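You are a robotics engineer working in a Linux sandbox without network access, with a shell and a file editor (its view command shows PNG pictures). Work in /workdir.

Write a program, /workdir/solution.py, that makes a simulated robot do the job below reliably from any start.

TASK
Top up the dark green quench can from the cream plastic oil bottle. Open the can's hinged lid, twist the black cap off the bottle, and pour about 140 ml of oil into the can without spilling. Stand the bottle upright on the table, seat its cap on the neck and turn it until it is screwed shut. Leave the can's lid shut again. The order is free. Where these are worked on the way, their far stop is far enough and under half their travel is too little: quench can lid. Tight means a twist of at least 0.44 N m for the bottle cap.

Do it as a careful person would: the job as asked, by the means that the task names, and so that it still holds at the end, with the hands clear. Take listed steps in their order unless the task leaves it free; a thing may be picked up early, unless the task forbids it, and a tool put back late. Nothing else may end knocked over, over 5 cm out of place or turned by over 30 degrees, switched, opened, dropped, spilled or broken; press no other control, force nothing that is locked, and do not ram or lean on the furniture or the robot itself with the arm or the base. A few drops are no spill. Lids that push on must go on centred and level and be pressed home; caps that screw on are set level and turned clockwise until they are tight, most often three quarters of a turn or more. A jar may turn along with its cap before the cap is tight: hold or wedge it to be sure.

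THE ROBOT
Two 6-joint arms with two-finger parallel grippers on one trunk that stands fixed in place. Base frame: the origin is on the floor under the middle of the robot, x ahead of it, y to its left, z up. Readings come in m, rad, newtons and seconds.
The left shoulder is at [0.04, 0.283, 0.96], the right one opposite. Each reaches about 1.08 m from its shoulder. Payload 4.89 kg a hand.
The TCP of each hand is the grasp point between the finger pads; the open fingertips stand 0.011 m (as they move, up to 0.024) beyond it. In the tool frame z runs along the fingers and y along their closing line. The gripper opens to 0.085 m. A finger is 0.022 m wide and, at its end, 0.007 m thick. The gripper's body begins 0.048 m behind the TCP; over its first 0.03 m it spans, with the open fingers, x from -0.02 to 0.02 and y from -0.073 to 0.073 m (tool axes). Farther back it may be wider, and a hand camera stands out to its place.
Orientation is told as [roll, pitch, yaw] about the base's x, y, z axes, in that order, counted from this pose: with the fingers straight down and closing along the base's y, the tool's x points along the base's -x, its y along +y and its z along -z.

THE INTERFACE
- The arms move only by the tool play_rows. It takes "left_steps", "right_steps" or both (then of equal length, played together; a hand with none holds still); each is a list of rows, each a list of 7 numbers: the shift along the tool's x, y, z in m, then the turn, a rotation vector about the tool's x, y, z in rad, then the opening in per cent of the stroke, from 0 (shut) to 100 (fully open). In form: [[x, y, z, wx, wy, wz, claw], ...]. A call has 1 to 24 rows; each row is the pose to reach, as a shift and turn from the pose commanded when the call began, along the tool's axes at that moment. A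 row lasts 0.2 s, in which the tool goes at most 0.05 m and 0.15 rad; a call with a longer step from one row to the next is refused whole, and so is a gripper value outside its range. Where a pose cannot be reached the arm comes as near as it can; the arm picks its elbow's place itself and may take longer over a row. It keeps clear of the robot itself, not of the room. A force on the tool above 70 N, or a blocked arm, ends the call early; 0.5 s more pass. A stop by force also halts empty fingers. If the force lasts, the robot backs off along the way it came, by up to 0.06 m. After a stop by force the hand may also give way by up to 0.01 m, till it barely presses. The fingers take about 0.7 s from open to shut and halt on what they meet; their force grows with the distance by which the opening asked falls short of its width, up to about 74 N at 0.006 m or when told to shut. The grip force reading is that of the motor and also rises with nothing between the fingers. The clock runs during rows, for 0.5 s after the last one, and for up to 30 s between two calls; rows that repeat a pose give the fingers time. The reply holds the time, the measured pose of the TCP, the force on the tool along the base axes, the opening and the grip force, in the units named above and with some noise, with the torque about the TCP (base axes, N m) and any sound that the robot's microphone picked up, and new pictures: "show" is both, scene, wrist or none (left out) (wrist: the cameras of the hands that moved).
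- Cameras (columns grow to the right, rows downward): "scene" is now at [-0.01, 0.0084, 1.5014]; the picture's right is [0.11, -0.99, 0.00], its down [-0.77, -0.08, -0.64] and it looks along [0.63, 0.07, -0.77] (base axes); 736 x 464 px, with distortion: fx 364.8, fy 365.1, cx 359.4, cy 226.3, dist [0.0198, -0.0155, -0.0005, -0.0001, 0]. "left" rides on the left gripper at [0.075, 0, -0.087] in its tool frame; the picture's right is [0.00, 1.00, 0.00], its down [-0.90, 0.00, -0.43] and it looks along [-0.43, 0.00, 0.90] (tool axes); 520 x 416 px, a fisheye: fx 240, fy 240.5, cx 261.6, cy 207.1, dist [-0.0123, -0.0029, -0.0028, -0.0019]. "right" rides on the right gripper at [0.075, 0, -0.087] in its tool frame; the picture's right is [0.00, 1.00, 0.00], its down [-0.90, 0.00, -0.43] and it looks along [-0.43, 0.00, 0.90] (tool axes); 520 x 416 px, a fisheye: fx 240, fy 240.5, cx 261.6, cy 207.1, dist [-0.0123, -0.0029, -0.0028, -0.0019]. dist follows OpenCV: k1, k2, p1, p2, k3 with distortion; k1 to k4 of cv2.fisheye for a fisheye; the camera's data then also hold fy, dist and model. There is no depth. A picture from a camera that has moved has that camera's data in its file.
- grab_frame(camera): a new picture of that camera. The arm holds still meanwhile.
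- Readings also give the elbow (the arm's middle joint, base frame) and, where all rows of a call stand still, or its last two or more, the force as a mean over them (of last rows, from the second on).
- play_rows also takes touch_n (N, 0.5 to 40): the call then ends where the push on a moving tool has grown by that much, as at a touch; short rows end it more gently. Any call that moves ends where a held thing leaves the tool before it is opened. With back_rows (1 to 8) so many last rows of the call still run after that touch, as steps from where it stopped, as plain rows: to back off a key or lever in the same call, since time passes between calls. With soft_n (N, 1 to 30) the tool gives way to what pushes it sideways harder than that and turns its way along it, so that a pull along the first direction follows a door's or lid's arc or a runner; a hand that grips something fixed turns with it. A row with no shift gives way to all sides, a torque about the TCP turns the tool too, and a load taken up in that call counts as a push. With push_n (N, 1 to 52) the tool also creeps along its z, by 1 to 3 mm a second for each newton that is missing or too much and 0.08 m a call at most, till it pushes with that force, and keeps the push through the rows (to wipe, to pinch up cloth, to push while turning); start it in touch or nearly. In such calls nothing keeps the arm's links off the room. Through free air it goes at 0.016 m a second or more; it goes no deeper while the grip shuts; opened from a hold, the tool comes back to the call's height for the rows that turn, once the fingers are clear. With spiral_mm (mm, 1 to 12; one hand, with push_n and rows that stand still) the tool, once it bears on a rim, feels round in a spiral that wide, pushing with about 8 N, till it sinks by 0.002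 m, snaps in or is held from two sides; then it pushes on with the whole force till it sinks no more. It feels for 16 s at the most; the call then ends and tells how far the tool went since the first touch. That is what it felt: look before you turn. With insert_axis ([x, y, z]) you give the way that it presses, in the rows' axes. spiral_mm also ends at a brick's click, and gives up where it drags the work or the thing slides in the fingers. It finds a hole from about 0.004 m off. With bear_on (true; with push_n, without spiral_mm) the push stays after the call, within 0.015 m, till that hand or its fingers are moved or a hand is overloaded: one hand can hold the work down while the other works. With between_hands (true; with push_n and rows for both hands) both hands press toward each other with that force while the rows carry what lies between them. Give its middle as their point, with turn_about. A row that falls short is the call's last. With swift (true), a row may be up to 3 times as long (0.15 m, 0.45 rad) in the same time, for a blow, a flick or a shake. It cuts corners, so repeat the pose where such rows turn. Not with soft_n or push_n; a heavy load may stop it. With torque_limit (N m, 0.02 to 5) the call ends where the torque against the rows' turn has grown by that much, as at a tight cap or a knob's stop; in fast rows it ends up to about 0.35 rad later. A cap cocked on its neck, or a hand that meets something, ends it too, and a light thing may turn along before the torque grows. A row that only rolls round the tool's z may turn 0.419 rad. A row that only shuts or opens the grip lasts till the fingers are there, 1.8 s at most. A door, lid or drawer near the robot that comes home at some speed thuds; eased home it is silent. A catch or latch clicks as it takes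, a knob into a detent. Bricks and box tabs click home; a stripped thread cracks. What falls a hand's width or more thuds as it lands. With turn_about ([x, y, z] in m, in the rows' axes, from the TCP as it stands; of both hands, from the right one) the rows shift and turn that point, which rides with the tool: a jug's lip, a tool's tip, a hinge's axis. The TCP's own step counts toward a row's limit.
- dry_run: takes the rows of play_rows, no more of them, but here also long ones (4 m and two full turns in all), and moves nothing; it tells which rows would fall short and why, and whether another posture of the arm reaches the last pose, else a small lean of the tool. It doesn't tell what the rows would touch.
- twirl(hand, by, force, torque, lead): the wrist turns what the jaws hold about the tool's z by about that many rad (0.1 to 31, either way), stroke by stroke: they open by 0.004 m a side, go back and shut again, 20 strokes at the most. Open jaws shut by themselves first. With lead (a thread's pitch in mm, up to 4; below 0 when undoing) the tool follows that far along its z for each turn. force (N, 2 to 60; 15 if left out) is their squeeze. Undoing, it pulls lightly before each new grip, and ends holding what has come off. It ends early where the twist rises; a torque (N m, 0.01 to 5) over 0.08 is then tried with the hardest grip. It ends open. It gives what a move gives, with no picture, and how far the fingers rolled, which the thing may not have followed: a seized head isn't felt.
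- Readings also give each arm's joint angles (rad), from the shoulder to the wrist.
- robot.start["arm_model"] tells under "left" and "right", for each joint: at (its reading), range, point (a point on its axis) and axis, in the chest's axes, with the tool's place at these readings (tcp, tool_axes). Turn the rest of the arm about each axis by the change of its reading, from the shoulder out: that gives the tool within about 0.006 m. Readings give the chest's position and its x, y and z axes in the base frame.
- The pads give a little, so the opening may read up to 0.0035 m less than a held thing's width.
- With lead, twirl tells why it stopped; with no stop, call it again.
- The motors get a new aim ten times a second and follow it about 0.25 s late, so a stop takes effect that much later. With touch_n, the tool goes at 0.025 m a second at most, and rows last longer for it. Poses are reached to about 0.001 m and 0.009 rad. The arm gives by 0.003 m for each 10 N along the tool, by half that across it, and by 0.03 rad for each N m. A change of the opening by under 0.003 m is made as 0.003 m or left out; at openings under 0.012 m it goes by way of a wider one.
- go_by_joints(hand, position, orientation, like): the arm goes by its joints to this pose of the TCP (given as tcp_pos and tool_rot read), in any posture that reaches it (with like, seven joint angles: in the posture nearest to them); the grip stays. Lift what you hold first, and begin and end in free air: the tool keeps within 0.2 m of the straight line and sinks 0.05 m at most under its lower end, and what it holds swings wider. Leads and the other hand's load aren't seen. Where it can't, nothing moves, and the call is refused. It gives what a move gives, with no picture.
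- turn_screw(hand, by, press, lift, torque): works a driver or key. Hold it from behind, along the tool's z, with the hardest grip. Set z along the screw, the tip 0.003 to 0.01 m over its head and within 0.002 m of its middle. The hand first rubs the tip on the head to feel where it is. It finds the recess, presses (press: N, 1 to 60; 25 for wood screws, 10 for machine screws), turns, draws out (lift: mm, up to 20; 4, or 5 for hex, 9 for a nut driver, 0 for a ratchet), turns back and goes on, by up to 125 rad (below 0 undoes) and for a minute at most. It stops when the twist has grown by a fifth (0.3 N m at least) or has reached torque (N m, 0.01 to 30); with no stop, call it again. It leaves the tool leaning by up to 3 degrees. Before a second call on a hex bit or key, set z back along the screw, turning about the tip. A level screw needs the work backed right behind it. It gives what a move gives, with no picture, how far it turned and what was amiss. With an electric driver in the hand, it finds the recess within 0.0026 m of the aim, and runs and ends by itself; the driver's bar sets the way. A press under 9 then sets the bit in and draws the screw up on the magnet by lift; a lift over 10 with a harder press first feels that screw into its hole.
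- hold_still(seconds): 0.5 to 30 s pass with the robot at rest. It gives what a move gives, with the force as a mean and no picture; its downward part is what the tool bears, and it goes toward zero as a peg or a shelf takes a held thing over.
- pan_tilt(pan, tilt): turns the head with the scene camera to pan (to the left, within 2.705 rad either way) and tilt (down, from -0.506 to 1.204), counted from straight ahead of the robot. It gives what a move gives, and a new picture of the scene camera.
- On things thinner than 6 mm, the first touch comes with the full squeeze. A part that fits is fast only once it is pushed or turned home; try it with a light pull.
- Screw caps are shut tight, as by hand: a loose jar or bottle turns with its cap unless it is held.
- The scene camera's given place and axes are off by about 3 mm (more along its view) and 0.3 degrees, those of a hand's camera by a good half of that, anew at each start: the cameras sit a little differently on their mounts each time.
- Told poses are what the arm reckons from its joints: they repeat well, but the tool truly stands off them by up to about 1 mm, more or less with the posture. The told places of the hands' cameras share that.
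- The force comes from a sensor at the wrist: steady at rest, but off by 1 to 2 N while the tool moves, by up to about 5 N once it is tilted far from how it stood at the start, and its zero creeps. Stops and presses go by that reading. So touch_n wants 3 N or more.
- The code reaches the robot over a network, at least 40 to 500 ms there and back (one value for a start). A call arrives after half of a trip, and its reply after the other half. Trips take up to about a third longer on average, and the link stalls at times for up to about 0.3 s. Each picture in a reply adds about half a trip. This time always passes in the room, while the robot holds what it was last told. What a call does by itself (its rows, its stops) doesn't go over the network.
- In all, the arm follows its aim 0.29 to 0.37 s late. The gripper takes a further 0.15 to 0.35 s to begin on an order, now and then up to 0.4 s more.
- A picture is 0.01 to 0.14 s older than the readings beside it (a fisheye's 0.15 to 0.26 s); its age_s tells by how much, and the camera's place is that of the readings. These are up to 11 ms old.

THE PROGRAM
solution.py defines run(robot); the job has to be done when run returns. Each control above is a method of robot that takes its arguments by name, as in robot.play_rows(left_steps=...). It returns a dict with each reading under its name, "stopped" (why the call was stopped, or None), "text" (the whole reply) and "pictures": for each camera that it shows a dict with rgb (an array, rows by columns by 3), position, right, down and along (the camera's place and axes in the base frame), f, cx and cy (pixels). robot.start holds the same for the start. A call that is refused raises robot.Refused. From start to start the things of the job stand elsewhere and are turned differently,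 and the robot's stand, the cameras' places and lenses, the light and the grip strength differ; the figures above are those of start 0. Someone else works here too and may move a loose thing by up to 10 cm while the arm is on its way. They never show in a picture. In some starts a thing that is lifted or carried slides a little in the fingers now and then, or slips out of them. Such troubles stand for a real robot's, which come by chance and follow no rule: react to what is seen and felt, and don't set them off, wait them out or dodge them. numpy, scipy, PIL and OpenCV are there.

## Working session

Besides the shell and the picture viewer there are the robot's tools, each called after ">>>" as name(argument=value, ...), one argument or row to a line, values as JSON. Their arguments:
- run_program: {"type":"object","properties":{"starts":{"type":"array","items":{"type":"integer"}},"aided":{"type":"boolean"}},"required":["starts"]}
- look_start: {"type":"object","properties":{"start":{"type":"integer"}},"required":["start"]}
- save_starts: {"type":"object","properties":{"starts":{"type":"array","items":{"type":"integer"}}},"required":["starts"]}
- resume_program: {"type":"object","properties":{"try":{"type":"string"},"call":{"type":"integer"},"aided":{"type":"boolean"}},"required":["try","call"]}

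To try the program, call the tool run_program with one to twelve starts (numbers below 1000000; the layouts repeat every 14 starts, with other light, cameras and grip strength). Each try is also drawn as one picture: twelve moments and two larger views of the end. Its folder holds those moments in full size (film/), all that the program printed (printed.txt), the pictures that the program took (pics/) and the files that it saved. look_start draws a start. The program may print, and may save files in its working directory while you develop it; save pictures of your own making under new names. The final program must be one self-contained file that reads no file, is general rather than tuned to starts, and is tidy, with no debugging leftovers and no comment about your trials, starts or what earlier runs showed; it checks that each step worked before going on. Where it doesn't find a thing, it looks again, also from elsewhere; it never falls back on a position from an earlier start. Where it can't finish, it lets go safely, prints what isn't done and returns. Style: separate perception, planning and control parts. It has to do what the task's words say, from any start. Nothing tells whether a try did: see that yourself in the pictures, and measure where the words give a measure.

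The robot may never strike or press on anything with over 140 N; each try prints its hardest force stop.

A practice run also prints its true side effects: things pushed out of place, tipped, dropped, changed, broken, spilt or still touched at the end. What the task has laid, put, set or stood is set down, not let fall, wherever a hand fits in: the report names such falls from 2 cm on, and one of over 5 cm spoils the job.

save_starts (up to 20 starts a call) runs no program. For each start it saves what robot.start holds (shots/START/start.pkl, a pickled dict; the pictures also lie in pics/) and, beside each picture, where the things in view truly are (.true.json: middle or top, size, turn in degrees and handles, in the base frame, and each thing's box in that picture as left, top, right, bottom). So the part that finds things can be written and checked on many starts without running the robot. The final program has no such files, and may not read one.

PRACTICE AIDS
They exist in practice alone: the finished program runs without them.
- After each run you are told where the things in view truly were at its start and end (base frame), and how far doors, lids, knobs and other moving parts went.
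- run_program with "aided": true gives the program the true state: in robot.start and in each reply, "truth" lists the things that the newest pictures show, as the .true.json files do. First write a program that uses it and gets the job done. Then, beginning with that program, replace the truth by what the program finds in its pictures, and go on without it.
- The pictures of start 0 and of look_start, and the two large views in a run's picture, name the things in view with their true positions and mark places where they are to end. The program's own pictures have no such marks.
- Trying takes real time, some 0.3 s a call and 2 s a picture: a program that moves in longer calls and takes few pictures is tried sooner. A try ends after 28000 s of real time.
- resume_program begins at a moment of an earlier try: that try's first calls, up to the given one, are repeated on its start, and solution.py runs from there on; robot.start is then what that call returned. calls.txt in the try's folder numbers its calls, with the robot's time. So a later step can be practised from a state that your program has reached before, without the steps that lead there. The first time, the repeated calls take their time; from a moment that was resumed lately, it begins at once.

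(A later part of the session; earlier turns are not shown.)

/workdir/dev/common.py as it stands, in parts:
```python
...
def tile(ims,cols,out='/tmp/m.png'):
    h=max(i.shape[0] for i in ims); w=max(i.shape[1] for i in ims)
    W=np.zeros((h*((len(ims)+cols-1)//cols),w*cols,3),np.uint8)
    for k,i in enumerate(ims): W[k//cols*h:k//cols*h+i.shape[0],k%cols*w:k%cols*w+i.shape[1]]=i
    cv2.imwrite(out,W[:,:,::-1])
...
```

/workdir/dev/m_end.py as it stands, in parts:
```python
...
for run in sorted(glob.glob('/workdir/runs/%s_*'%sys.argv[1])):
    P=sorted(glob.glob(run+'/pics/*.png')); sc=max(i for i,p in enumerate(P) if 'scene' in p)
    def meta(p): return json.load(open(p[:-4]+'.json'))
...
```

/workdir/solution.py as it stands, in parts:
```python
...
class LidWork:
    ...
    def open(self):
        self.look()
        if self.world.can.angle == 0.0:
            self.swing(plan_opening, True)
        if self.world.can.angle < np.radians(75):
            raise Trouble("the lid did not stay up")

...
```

View /tmp/m.png

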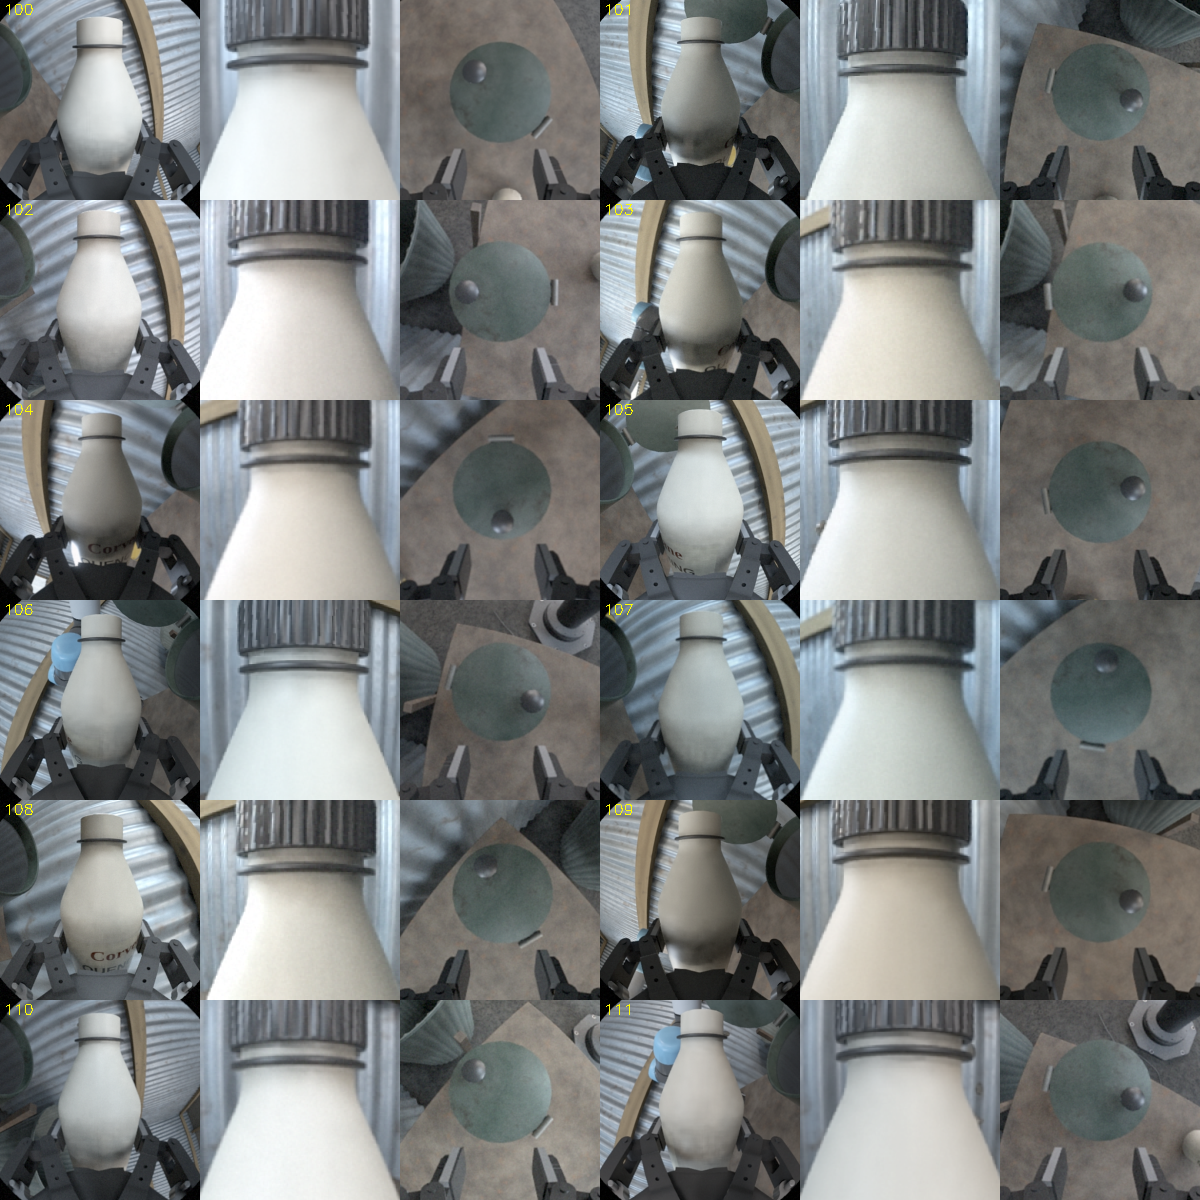

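>>> run_program(
  starts=[112,113,114,115,116,117,118,119,120,121,122,123],
)

```text
start 112: the program ran to its end; ended at 417 s after 216 calls; force stops 0; side effects: none; picture: runs/031_start112/film.png
truly, at the start (base frame, m): quench can lid middle [0.589, -0.124, 0.976], turned to -0.0 degrees (shut 0.0, open 105.0); quenching oil bottle middle [0.659, 0.325, 0.889], turned -168.0 degrees; oil quench can middle [0.59, -0.126, 0.88], turned -156.0 degrees; welding table top [0.773, 0.01, 0.79], turned -90.0 degrees; bottle cap middle [0.659, 0.325, 0.983], turned -168.0 degrees
truly, at the end (base frame, m): quench can lid middle [0.589, -0.124, 0.976], turned to -0.0 degrees (shut 0.0, open 105.0); quenching oil bottle middle [0.658, 0.322, 0.889], turned -168.0 degrees; oil quench can middle [0.59, -0.126, 0.88], turned -155.0 degrees; welding table top [0.773, 0.01, 0.79], turned -90.0 degrees; bottle cap middle [0.658, 0.322, 0.983], turned -109.0 degrees
truly, parts that move: quench can lid turns from 0 (shut) to 105 (open) degrees: -0 at the start, -0 to 105 on the way, -0 at the end
Poured about 137 ml.
The job is done.

start 113: the program ran to its end; ended at 424 s after 207 calls; force stops 0; side effects: none; picture: runs/031_start113/film.png
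truly, at the start (base frame, m): quench can lid middle [0.792, -0.243, 0.976], turned to -0.0 degrees (shut 0.0, open 105.0); quenching oil bottle middle [0.67, 0.146, 0.889], turned -51.0 degrees; oil quench can middle [0.792, -0.245, 0.88], turned -170.0 degrees; welding table top [0.823, 0.01, 0.79], turned -90.0 degrees; bottle cap middle [0.67, 0.146, 0.983], turned -51.0 degrees
truly, at the end (base frame, m): quench can lid middle [0.792, -0.243, 0.976], turned to -0.0 degrees (shut 0.0, open 105.0); quenching oil bottle middle [0.66, 0.148, 0.889], turned -66.0 degrees; oil quench can middle [0.792, -0.245, 0.88], turned -170.0 degrees; welding table top [0.823, 0.01, 0.79], turned -90.0 degrees
truly, parts that move: quench can lid turns from 0 (shut) to 105 (open) degrees: -0 at the start, -0 to 105 on the way, -0 at the end
Poured about 137 ml.
The job is done.

start 114: the program ran to its end; ended at 520 s after 228 calls; force stops 0; side effects: none; picture: runs/031_start114/film.png
truly, at the start (base frame, m): quench can lid middle [0.806, -0.159, 0.976], turned to -0.0 degrees (shut 0.0, open 105.0); quenching oil bottle middle [0.786, 0.111, 0.889], turned 83.0 degrees; oil quench can middle [0.804, -0.159, 0.88], turned 70.0 degrees; welding table top [0.822, -0.083, 0.79], turned -45.0 degrees
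truly, at the end (base frame, m): quench can lid middle [0.806, -0.16, 0.976], turned to -0.0 degrees (shut 0.0, open 105.0); quenching oil bottle middle [0.717, 0.063, 0.889], turned 114.0 degrees; oil quench can middle [0.804, -0.159, 0.88], turned 70.0 degrees; welding table top [0.822, -0.083, 0.79], turned -45.0 degrees
truly, parts that move: quench can lid turns from 0 (shut) to 105 (open) degrees: -0 at the start, -0 to 105 on the way, -0 at the end
Poured about 138 ml.
The job is done.

start 115: the program ran to its end; ended at 443 s after 211 calls; force stops 0; side effects: none; picture: runs/031_start115/film.png
truly, at the start (base frame, m): quench can lid middle [0.805, -0.194, 0.976], turned to -0.0 degrees (shut 0.0, open 105.0); quenching oil bottle middle [0.709, 0.07, 0.889], turned 27.0 degrees; oil quench can middle [0.807, -0.194, 0.88], turned -87.0 degrees; welding table top [0.723, 0.06, 0.79], turned -90.0 degrees
truly, at the end (base frame, m): quench can lid middle [0.805, -0.194, 0.976], turned to -0.0 degrees (shut 0.0, open 105.0); quenching oil bottle middle [0.708, 0.068, 0.889], turned 26.0 degrees; oil quench can middle [0.807, -0.194, 0.88], turned -87.0 degrees; welding table top [0.723, 0.06, 0.79], turned -90.0 degrees
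truly, parts that move: quench can lid turns from 0 (shut) to 105 (open) degrees: -0 at the start, -0 to 95 on the way, -0 at the end
Poured about 134 ml.
The job is done.

start 116: the program ran to its end; ended at 449 s after 229 calls; force stops 0; side effects: none; picture: runs/031_start116/film.png
truly, at the start (base frame, m): quench can lid middle [0.736, -0.297, 0.976], turned to -0.0 degrees (shut 0.0, open 105.0); quenching oil bottle middle [0.708, -0.113, 0.889], turned 161.0 degrees; oil quench can middle [0.736, -0.295, 0.88], turned 11.0 degrees; welding table top [0.723, 0.01, 0.79], turned -90.0 degrees; bottle cap middle [0.708, -0.113, 0.983], turned 161.0 degrees
truly, at the end (base frame, m): quench can lid middle [0.736, -0.297, 0.976], turned to -0.0 degrees (shut 0.0, open 105.0); quenching oil bottle middle [0.666, -0.049, 0.889], turned -172.0 degrees; oil quench can middle [0.736, -0.295, 0.88], turned 11.0 degrees; welding table top [0.723, 0.01, 0.79], turned -90.0 degrees
truly, parts that move: quench can lid turns from 0 (shut) to 105 (open) degrees: -0 at the start, -0 to 105 on the way, -0 at the end
Poured about 136 ml.
The job is done.

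start 117: the program ran to its end; ended at 455 s after 210 calls; force stops 0; side effects: none; picture: runs/031_start117/film.png
truly, at the start (base frame, m): quench can lid middle [0.734, -0.261, 0.976], turned to -0.0 degrees (shut 0.0, open 105.0); quenching oil bottle middle [0.519, 0.108, 0.889], turned 33.0 degrees; oil quench can middle [0.735, -0.263, 0.88], turned -163.0 degrees; welding table top [0.723, 0.01, 0.79], turned -90.0 degrees; bottle cap middle [0.519, 0.108, 0.983], turned 33.0 degrees
truly, at the end (base frame, m): quench can lid middle [0.734, -0.261, 0.976], turned to -0.0 degrees (shut 0.0, open 105.0); quenching oil bottle middle [0.518, 0.109, 0.889], turned 34.0 degrees; oil quench can middle [0.735, -0.263, 0.88], turned -163.0 degrees; welding table top [0.723, 0.01, 0.79], turned -90.0 degrees; bottle cap middle [0.518, 0.109, 0.983], turned 92.0 degrees
truly, parts that move: quench can lid turns from 0 (shut) to 105 (open) degrees: -0 at the start, -0 to 105 on the way, -0 at the end
Poured about 135 ml.
The job is done.

start 118: the program ran to its end; ended at 459 s after 217 calls; force stops 0; side effects: none; picture: runs/031_start118/film.png
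truly, at the start (base frame, m): quench can lid middle [0.889, -0.145, 0.976], turned to -0.0 degrees (shut 0.0, open 105.0); quenching oil bottle middle [0.542, 0.04, 0.889], turned -13.0 degrees; oil quench can middle [0.891, -0.146, 0.88], turned -131.0 degrees; welding table top [0.772, -0.04, 0.79], turned -90.0 degrees; bottle cap middle [0.542, 0.04, 0.983], turned -13.0 degrees
truly, at the end (base frame, m): quench can lid middle [0.889, -0.145, 0.976], turned to -0.0 degrees (shut 0.0, open 105.0); quenching oil bottle middle [0.543, 0.044, 0.889], turned -11.0 degrees; oil quench can middle [0.891, -0.146, 0.88], turned -131.0 degrees; welding table top [0.772, -0.04, 0.79], turned -90.0 degrees
truly, parts that move: quench can lid turns from 0 (shut) to 105 (open) degrees: -0 at the start, -0 to 105 on the way, -0 at the end
Poured about 137 ml.
The job is done.

start 119: the program ran to its end; ended at 572 s after 263 calls; force stops 0; side effects: none; picture: runs/031_start119/film.png
truly, at the start (base frame, m): quench can lid middle [0.829, -0.263, 0.976], turned to -0.0 degrees (shut 0.0, open 105.0); quenching oil bottle middle [0.701, 0.049, 0.889], turned -127.0 degrees; oil quench can middle [0.831, -0.262, 0.88], turned -70.0 degrees; welding table top [0.823, -0.24, 0.79], turned -90.0 degrees; bottle cap middle [0.701, 0.049, 0.983], turned -127.0 degrees
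truly, at the end (base frame, m): quench can lid middle [0.829, -0.263, 0.976], turned to -0.0 degrees (shut 0.0, open 105.0); quenching oil bottle middle [0.698, 0.053, 0.889], turned -126.0 degrees; oil quench can middle [0.831, -0.262, 0.88], turned -70.0 degrees; welding table top [0.823, -0.24, 0.79], turned -90.0 degrees
truly, parts that move: quench can lid turns from 0 (shut) to 105 (open) degrees: -0 at the start, -0 to 95.6 on the way, -0 at the end
The bottle has slid in the fingers; gripping it anew.
Trouble while trying to pour the oil: the bottle has slid in the fingers.
The bottle has slid in the fingers; gripping it anew.
Poured about 140 ml.
The job is done.

start 120: the program ran to its end; ended at 391 s after 211 calls; force stops 0; side effects: none; picture: runs/031_start120/film.png
truly, at the start (base frame, m): quench can lid middle [0.579, -0.275, 0.976], turned to -0.0 degrees (shut 0.0, open 105.0); quenching oil bottle middle [0.543, -0.001, 0.889], turned 134.0 degrees; oil quench can middle [0.579, -0.277, 0.88], turned 178.0 degrees; welding table top [0.723, -0.04, 0.79], turned -90.0 degrees; bottle cap middle [0.543, -0.001, 0.983], turned 134.0 degrees
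truly, at the end (base frame, m): quench can lid middle [0.579, -0.275, 0.976], turned to -0.0 degrees (shut 0.0, open 105.0); quenching oil bottle middle [0.54, 0.004, 0.889], turned 124.0 degrees; oil quench can middle [0.579, -0.277, 0.88], turned 178.0 degrees; welding table top [0.723, -0.04, 0.79], turned -90.0 degrees; bottle cap middle [0.54, 0.005, 0.984], turned -176.0 degrees
truly, parts that move: quench can lid turns from 0 (shut) to 105 (open) degrees: -0 at the start, -0 to 105 on the way, -0 at the end
Poured about 142 ml.
The job is done.

start 121: the program ran to its end; ended at 445 s after 222 calls; force stops 0; side effects: none; picture: runs/031_start121/film.png
truly, at the start (base frame, m): quench can lid middle [0.853, -0.069, 0.976], turned to -0.0 degrees (shut 0.0, open 105.0); quenching oil bottle middle [0.584, 0.104, 0.889], turned 169.0 degrees; oil quench can middle [0.852, -0.067, 0.88], turned 45.0 degrees; welding table top [0.772, -0.04, 0.79], turned -90.0 degrees; bottle cap middle [0.584, 0.104, 0.983], turned 169.0 degrees
truly, at the end (base frame, m): quench can lid middle [0.856, -0.069, 0.976], turned to -0.0 degrees (shut 0.0, open 105.0); quenching oil bottle middle [0.573, 0.097, 0.889], turned 155.0 degrees; oil quench can middle [0.854, -0.068, 0.88], turned 46.0 degrees; welding table top [0.772, -0.04, 0.79], turned -90.0 degrees
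truly, parts that move: quench can lid turns from 0 (shut) to 105 (open) degrees: -0 at the start, -0 to 105 on the way, -0 at the end
Poured about 142 ml.
The job is done.

start 122: the program ran to its end; ended at 427 s after 225 calls; force stops 0; side effects: none; picture: runs/031_start122/film.png
truly, at the start (base frame, m): quench can lid middle [0.877, -0.239, 0.976], turned to -0.0 degrees (shut 0.0, open 105.0); quenching oil bottle middle [0.536, -0.051, 0.889], turned -10.0 degrees; oil quench can middle [0.875, -0.238, 0.88], turned 74.0 degrees; welding table top [0.723, 0.01, 0.79], turned -90.0 degrees; bottle cap middle [0.536, -0.051, 0.983], turned -10.0 degrees
truly, at the end (base frame, m): quench can lid middle [0.877, -0.239, 0.976], turned to -0.0 degrees (shut 0.0, open 105.0); quenching oil bottle middle [0.534, -0.057, 0.889], turned -5.0 degrees; oil quench can middle [0.875, -0.238, 0.88], turned 74.0 degrees; welding table top [0.723, 0.01, 0.79], turned -90.0 degrees
truly, parts that move: quench can lid turns from 0 (shut) to 105 (open) degrees: -0 at the start, -0 to 105 on the way, -0 at the end
Poured about 138 ml.
The job is done.

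start 123: the program ran to its end; ended at 426 s after 214 calls; force stops 0; side effects: none; picture: runs/031_start123/film.png
truly, at the start (base frame, m): quench can lid middle [0.835, -0.259, 0.976], turned to -0.0 degrees (shut 0.0, open 105.0); quenching oil bottle middle [0.724, 0.148, 0.889], turned 157.0 degrees; oil quench can middle [0.837, -0.259, 0.88], turned -94.0 degrees; welding table top [0.822, -0.04, 0.79], turned -90.0 degrees
truly, at the end (base frame, m): quench can lid middle [0.835, -0.259, 0.976], turned to -0.0 degrees (shut 0.0, open 105.0); quenching oil bottle middle [0.726, 0.145, 0.889], turned 145.0 degrees; oil quench can middle [0.837, -0.259, 0.88], turned -94.0 degrees; welding table top [0.822, -0.04, 0.79], turned -90.0 degrees
truly, parts that move: quench can lid turns from 0 (shut) to 105 (open) degrees: -0 at the start, -0 to 94.8 on the way, -0 at the end
Poured about 134 ml.
The job is done.
```

>>> run_program(
  starts=[5124,5125,5126,5127,5128,5129,5130,5131,5132,5133,5134,5135],
)

```text
start 5124: the program ran to its end; ended at 409 s after 211 calls; force stops 0; side effects: none; picture: runs/032_start5124/film.png
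truly, at the start (base frame, m): quench can lid middle [0.589, -0.124, 0.976], turned to -0.0 degrees (shut 0.0, open 105.0); quenching oil bottle middle [0.659, 0.325, 0.889], turned -168.0 degrees; oil quench can middle [0.59, -0.126, 0.88], turned -156.0 degrees; welding table top [0.773, 0.01, 0.79], turned -90.0 degrees; bottle cap middle [0.659, 0.325, 0.983], turned -168.0 degrees
truly, at the end (base frame, m): quench can lid middle [0.589, -0.124, 0.976], turned to -0.0 degrees (shut 0.0, open 105.0); quenching oil bottle middle [0.666, 0.332, 0.889], turned -168.0 degrees; oil quench can middle [0.59, -0.126, 0.88], turned -155.0 degrees; welding table top [0.773, 0.01, 0.79], turned -90.0 degrees; bottle cap middle [0.666, 0.332, 0.984], turned -108.0 degrees
truly, parts that move: quench can lid turns from 0 (shut) to 105 (open) degrees: -0 at the start, -0 to 105 on the way, -0 at the end
Poured about 137 ml.
The job is done.

start 5125: the program ran to its end; ended at 489 s after 245 calls; force stops 0; side effects: none; picture: runs/032_start5125/film.png
truly, at the start (base frame, m): quench can lid middle [0.792, -0.243, 0.976], turned to -0.0 degrees (shut 0.0, open 105.0); quenching oil bottle middle [0.67, 0.146, 0.889], turned -51.0 degrees; oil quench can middle [0.792, -0.245, 0.88], turned -170.0 degrees; welding table top [0.823, 0.01, 0.79], turned -90.0 degrees; bottle cap middle [0.67, 0.146, 0.983], turned -51.0 degrees
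truly, at the end (base frame, m): quench can lid middle [0.792, -0.243, 0.976], turned to -0.0 degrees (shut 0.0, open 105.0); quenching oil bottle middle [0.675, 0.148, 0.889], turned -46.0 degrees; oil quench can middle [0.792, -0.245, 0.88], turned -170.0 degrees; welding table top [0.823, 0.01, 0.79], turned -90.0 degrees
truly, parts that move: quench can lid turns from 0 (shut) to 105 (open) degrees: -0 at the start, -0 to 105 on the way, -0 at the end
The bottle has slid in the fingers; gripping it anew.
Poured about 135 ml.
The job is done.

start 5126: the program ran to its end; ended at 446 s after 230 calls; force stops 0; side effects: none; picture: runs/032_start5126/film.png
truly, at the start (base frame, m): quench can lid middle [0.806, -0.159, 0.976], turned to -0.0 degrees (shut 0.0, open 105.0); quenching oil bottle middle [0.786, 0.111, 0.889], turned 83.0 degrees; oil quench can middle [0.804, -0.159, 0.88], turned 70.0 degrees; welding table top [0.822, -0.083, 0.79], turned -45.0 degrees; bottle cap middle [0.786, 0.111, 0.983], turned 83.0 degrees
truly, at the end (base frame, m): quench can lid middle [0.806, -0.16, 0.976], turned to -0.0 degrees (shut 0.0, open 105.0); quenching oil bottle middle [0.713, 0.069, 0.889], turned 114.0 degrees; oil quench can middle [0.804, -0.159, 0.88], turned 70.0 degrees; welding table top [0.822, -0.083, 0.79], turned -45.0 degrees
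truly, parts that move: quench can lid turns from 0 (shut) to 105 (open) degrees: -0 at the start, -0 to 105 on the way, -0 at the end
Poured about 137 ml.
The job is done.

start 5127: the program ran to its end; ended at 528 s after 229 calls; force stops 0; side effects: none; picture: runs/032_start5127/film.png
truly, at the start (base frame, m): quench can lid middle [0.805, -0.194, 0.976], turned to -0.0 degrees (shut 0.0, open 105.0); quenching oil bottle middle [0.709, 0.07, 0.889], turned 27.0 degrees; oil quench can middle [0.807, -0.194, 0.88], turned -87.0 degrees; welding table top [0.723, 0.06, 0.79], turned -90.0 degrees; bottle cap middle [0.709, 0.07, 0.983], turned 27.0 degrees
truly, at the end (base frame, m): quench can lid middle [0.805, -0.194, 0.976], turned to -0.0 degrees (shut 0.0, open 105.0); quenching oil bottle middle [0.697, 0.066, 0.889], turned 22.0 degrees; oil quench can middle [0.807, -0.194, 0.88], turned -87.0 degrees; welding table top [0.723, 0.06, 0.79], turned -90.0 degrees
truly, parts that move: quench can lid turns from 0 (shut) to 105 (open) degrees: -0 at the start, -0 to 95.7 on the way, -0 at the end
The bottle has slid in the fingers; gripping it anew.
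Poured about 138 ml.
The job is done.

start 5128: the program ran to its end; ended at 454 s after 243 calls; force stops 0; side effects: none; picture: runs/032_start5128/film.png
truly, at the start (base frame, m): quench can lid middle [0.736, -0.297, 0.976], turned to -0.0 degrees (shut 0.0, open 105.0); quenching oil bottle middle [0.708, -0.113, 0.889], turned 161.0 degrees; oil quench can middle [0.736, -0.295, 0.88], turned 11.0 degrees; welding table top [0.723, 0.01, 0.79], turned -90.0 degrees; bottle cap middle [0.708, -0.113, 0.983], turned 161.0 degrees
truly, at the end (base frame, m): quench can lid middle [0.736, -0.297, 0.976], turned to -0.0 degrees (shut 0.0, open 105.0); quenching oil bottle middle [0.638, -0.077, 0.889], turned -166.0 degrees; oil quench can middle [0.736, -0.295, 0.88], turned 11.0 degrees; welding table top [0.723, 0.01, 0.79], turned -90.0 degrees
truly, parts that move: quench can lid turns from 0 (shut) to 105 (open) degrees: -0 at the start, -0 to 105 on the way, -0 at the end
The bottle has slid in the fingers; gripping it anew.
Poured about 137 ml.
The job is done.

start 5129: the program ran to its end; ended at 406 s after 208 calls; force stops 0; side effects: none; picture: runs/032_start5129/film.png
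truly, at the start (base frame, m): quench can lid middle [0.734, -0.261, 0.976], turned to -0.0 degrees (shut 0.0, open 105.0); quenching oil bottle middle [0.519, 0.108, 0.889], turned 33.0 degrees; oil quench can middle [0.735, -0.263, 0.88], turned -163.0 degrees; welding table top [0.723, 0.01, 0.79], turned -90.0 degrees; bottle cap middle [0.519, 0.108, 0.983], turned 33.0 degrees
truly, at the end (base frame, m): quench can lid middle [0.734, -0.261, 0.976], turned to -0.0 degrees (shut 0.0, open 105.0); quenching oil bottle middle [0.508, 0.109, 0.889], turned 35.0 degrees; oil quench can middle [0.735, -0.263, 0.88], turned -164.0 degrees; welding table top [0.723, 0.01, 0.79], turned -90.0 degrees; bottle cap middle [0.508, 0.109, 0.984], turned 93.0 degrees
truly, parts that move: quench can lid turns from 0 (shut) to 105 (open) degrees: -0 at the start, -0 to 105 on the way, -0 at the end
Poured about 134 ml.
The job is done.

start 5130: the program ran to its end; ended at 492 s after 233 calls; force stops 0; side effects: none; picture: runs/032_start5130/film.png
truly, at the start (base frame, m): quench can lid middle [0.889, -0.145, 0.976], turned to -0.0 degrees (shut 0.0, open 105.0); quenching oil bottle middle [0.542, 0.04, 0.889], turned -13.0 degrees; oil quench can middle [0.891, -0.146, 0.88], turned -131.0 degrees; welding table top [0.773, -0.04, 0.79], turned -90.0 degrees; bottle cap middle [0.542, 0.04, 0.983], turned -13.0 degrees
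truly, at the end (base frame, m): quench can lid middle [0.889, -0.145, 0.976], turned to -0.0 degrees (shut 0.0, open 105.0); quenching oil bottle middle [0.548, 0.036, 0.889], turned -6.0 degrees; oil quench can middle [0.891, -0.146, 0.88], turned -131.0 degrees; welding table top [0.773, -0.04, 0.79], turned -90.0 degrees
truly, parts that move: quench can lid turns from 0 (shut) to 105 (open) degrees: -0 at the start, -0 to 105 on the way, -0 at the end
Poured about 136 ml.
The job is done.

start 5131: the program ran to its end; ended at 444 s after 221 calls; force stops 0; side effects: none; picture: runs/032_start5131/film.png
truly, at the start (base frame, m): quench can lid middle [0.829, -0.263, 0.976], turned to -0.0 degrees (shut 0.0, open 105.0); quenching oil bottle middle [0.701, 0.049, 0.889], turned -127.0 degrees; oil quench can middle [0.831, -0.262, 0.88], turned -70.0 degrees; welding table top [0.822, -0.24, 0.79], turned -90.0 degrees; bottle cap middle [0.701, 0.049, 0.983], turned -127.0 degrees
truly, at the end (base frame, m): quench can lid middle [0.829, -0.263, 0.976], turned to -0.0 degrees (shut 0.0, open 105.0); quenching oil bottle middle [0.709, 0.056, 0.889], turned -125.0 degrees; oil quench can middle [0.831, -0.262, 0.88], turned -70.0 degrees; welding table top [0.822, -0.24, 0.79], turned -90.0 degrees
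truly, parts that move: quench can lid turns from 0 (shut) to 105 (open) degrees: -0 at the start, -0 to 94.7 on the way, -0 at the end
Poured about 141 ml.
The job is done.

start 5132: the program ran to its end; ended at 424 s after 205 calls; force stops 0; side effects: none; picture: runs/032_start5132/film.png
truly, at the start (base frame, m): quench can lid middle [0.579, -0.275, 0.976], turned to -0.0 degrees (shut 0.0, open 105.0); quenching oil bottle middle [0.543, -0.001, 0.889], turned 134.0 degrees; oil quench can middle [0.579, -0.277, 0.88], turned 178.0 degrees; welding table top [0.722, -0.04, 0.79], turned -90.0 degrees; bottle cap middle [0.543, -0.001, 0.983], turned 134.0 degrees
truly, at the end (base frame, m): quench can lid middle [0.579, -0.275, 0.976], turned to -0.0 degrees (shut 0.0, open 105.0); quenching oil bottle middle [0.544, 0.005, 0.889], turned 126.0 degrees; oil quench can middle [0.579, -0.277, 0.88], turned 178.0 degrees; welding table top [0.722, -0.04, 0.79], turned -90.0 degrees; bottle cap middle [0.544, 0.005, 0.984], turned -173.0 degrees
truly, parts that move: quench can lid turns from 0 (shut) to 105 (open) degrees: -0 at the start, -0 to 105 on the way, -0 at the end
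Poured about 142 ml.
The job is done.

start 5133: the program ran to its end; ended at 460 s after 215 calls; force stops 0; side effects: none; picture: runs/032_start5133/film.png
truly, at the start (base frame, m): quench can lid middle [0.853, -0.069, 0.976], turned to -0.0 degrees (shut 0.0, open 105.0); quenching oil bottle middle [0.584, 0.104, 0.889], turned 169.0 degrees; oil quench can middle [0.852, -0.067, 0.88], turned 45.0 degrees; welding table top [0.772, -0.04, 0.79], turned -90.0 degrees; bottle cap middle [0.584, 0.104, 0.983], turned 169.0 degrees
truly, at the end (base frame, m): quench can lid middle [0.854, -0.068, 0.976], turned to -0.0 degrees (shut 0.0, open 105.0); quenching oil bottle middle [0.586, 0.104, 0.889], turned 175.0 degrees; oil quench can middle [0.852, -0.067, 0.88], turned 45.0 degrees; welding table top [0.772, -0.04, 0.79], turned -90.0 degrees
truly, parts that move: quench can lid turns from 0 (shut) to 105 (open) degrees: -0 at the start, -0 to 105 on the way, -0 at the end
Poured about 137 ml.
The job is done.

start 5134: the program ran to its end; ended at 462 s after 222 calls; force stops 0; side effects: none; picture: runs/032_start5134/film.png
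truly, at the start (base frame, m): quench can lid middle [0.877, -0.239, 0.976], turned to -0.0 degrees (shut 0.0, open 105.0); quenching oil bottle middle [0.536, -0.051, 0.889], turned -10.0 degrees; oil quench can middle [0.875, -0.238, 0.88], turned 74.0 degrees; welding table top [0.723, 0.01, 0.79], turned -90.0 degrees; bottle cap middle [0.536, -0.051, 0.983], turned -10.0 degrees
truly, at the end (base frame, m): quench can lid middle [0.877, -0.238, 0.976], turned to -0.0 degrees (shut 0.0, open 105.0); quenching oil bottle middle [0.539, -0.054, 0.889], turned -5.0 degrees; oil quench can middle [0.875, -0.238, 0.88], turned 74.0 degrees; welding table top [0.723, 0.01, 0.79], turned -90.0 degrees
truly, parts that move: quench can lid turns from 0 (shut) to 105 (open) degrees: -0 at the start, -0 to 105 on the way, -0 at the end
Poured about 138 ml.
The job is done.

start 5135: the program ran to its end; ended at 450 s after 213 calls; force stops 0; side effects: none; picture: runs/032_start5135/film.png
truly, at the start (base frame, m): quench can lid middle [0.835, -0.259, 0.976], turned to -0.0 degrees (shut 0.0, open 105.0); quenching oil bottle middle [0.724, 0.148, 0.889], turned 157.0 degrees; oil quench can middle [0.837, -0.259, 0.88], turned -94.0 degrees; welding table top [0.823, -0.04, 0.79], turned -90.0 degrees; bottle cap middle [0.724, 0.148, 0.983], turned 157.0 degrees
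truly, at the end (base frame, m): quench can lid middle [0.835, -0.259, 0.976], turned to -0.0 degrees (shut 0.0, open 105.0); quenching oil bottle middle [0.715, 0.153, 0.889], turned 145.0 degrees; oil quench can middle [0.837, -0.259, 0.88], turned -94.0 degrees; welding table top [0.823, -0.04, 0.79], turned -90.0 degrees
truly, parts that move: quench can lid turns from 0 (shut) to 105 (open) degrees: -0 at the start, -0 to 94.6 on the way, -0 at the end
Poured about 136 ml.
The job is done.
```

```bash
cd /workdir/dev; cat > m_end2.py <<'EOF'
from common import *
ims=[]
runs=sorted(glob.glob('/workdir/runs/032_*'))+['/workdir/runs/031_start119','/workdir/runs/031_start121']
for run in runs:
    P=sorted(glob.glob(run+'/pics/*.png')); sc=max(i for i,p in enumerate(P) if 'scene' in p)
    meta=lambda p: json.load(open(p[:-4]+'.json'))
    T=[p for p in P if 'scene' not in p and abs(meta(p)['right'][2])>.7 and abs(meta(p)['along'][2])<.5]
    last=T[-3]; r=meta(last)['right'][2]; first=min(T[:len(T)//2],key=lambda p:abs(meta(p)['right'][2]-r))
    def load(p,box,g=.7,rot=None):
        im=cv2.imread(p)[:,:,::-1]; im=(255*(im/255.)**g).astype(np.uint8)
        x,y,r=box; im=cv2.resize(im[max(y-r,0):y+r,max(x-r,0):x+r],(170,170),interpolation=cv2.INTER_AREA)
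        return im if rot is None else np.rot90(im,rot)
    box,rot=((110,125,95),1) if r>0 else ((410,125,95),-1)
    row=np.hstack([load(first,box,.5,rot),load(last,box,.5,rot),load(P[sc-2],(260,85,75)),load(P[-1],(260,170,130))]).copy()
    cv2.putText(row,run.split('start')[1],(3,14),0,.5,(255,255,0),1); ims.append(row)
tile(ims,2)
EOF
python m_end2.py; cd ..; cmp solution.py runs/032_start5135/solution.py && echo same; cat runs/03[012]_*/printed.txt | grep -o "about [0-9]*" | sort | uniq -c; grep -l "slid" runs/03[012]_*/printed.txt
```

```text
same
      1 about 132
      5 about 134
      2 about 135
      4 about 136
      8 about 137
      4 about 138
      2 about 139
      2 about 140
      2 about 141
      3 about 142
      2 about 143
      1 about 145
runs/031_start119/printed.txt
runs/032_start5125/printed.txt
runs/032_start5127/printed.txt
runs/032_start5128/printed.txt
```

View /tmp/m.png

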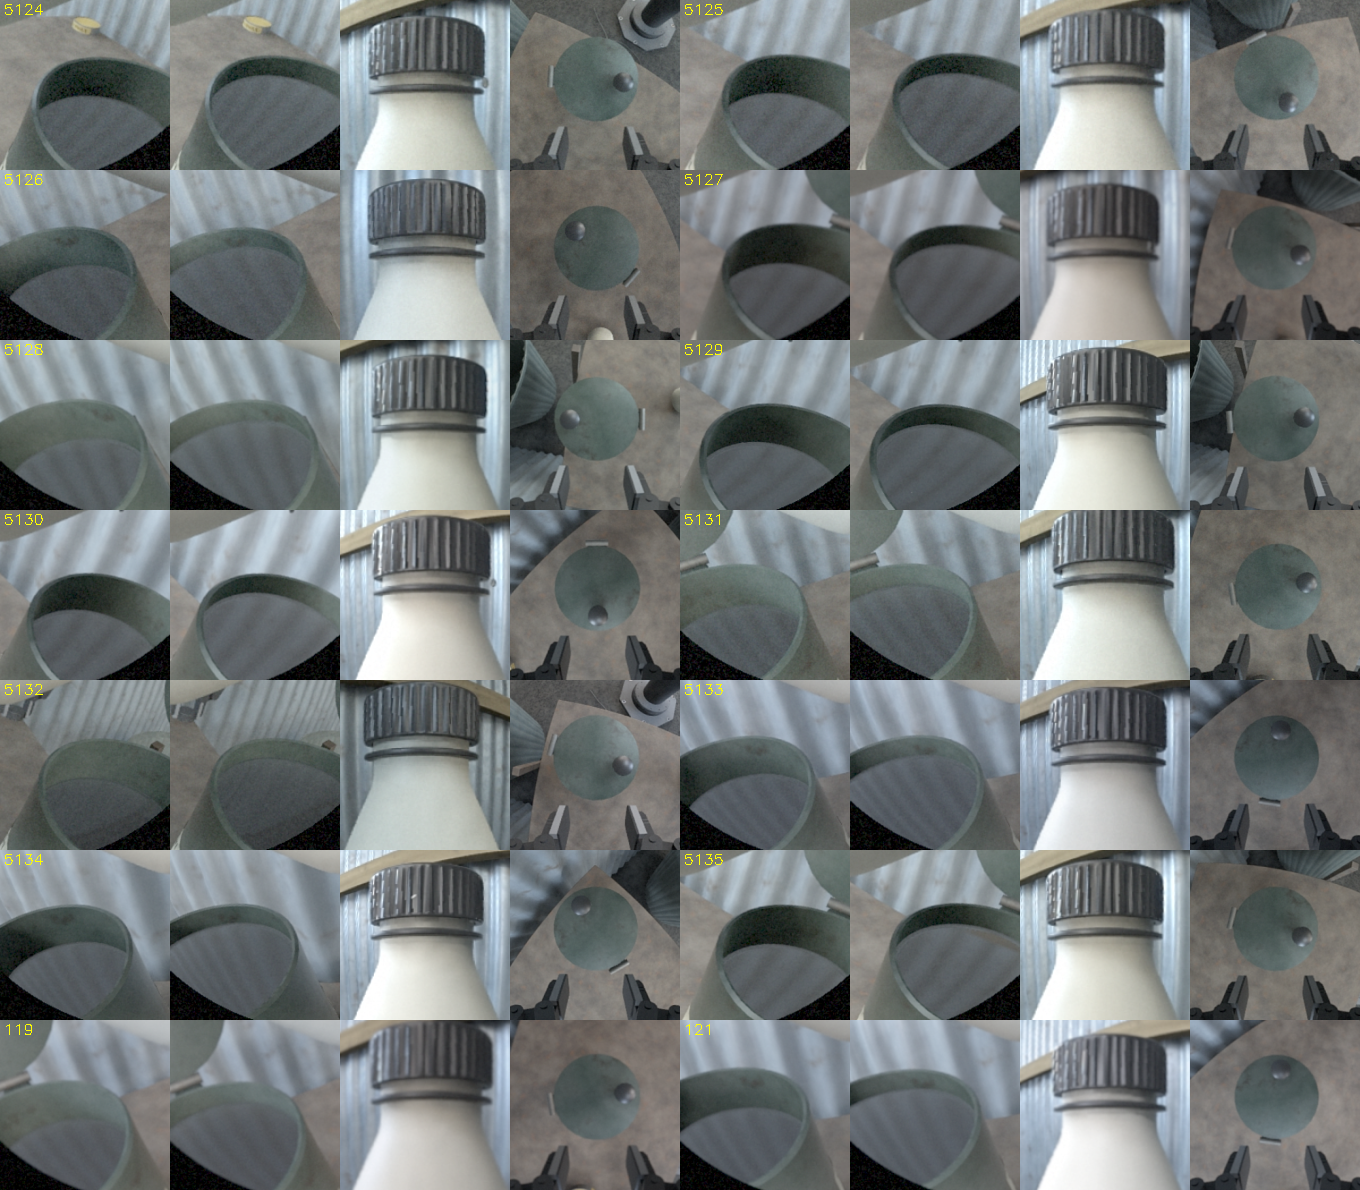

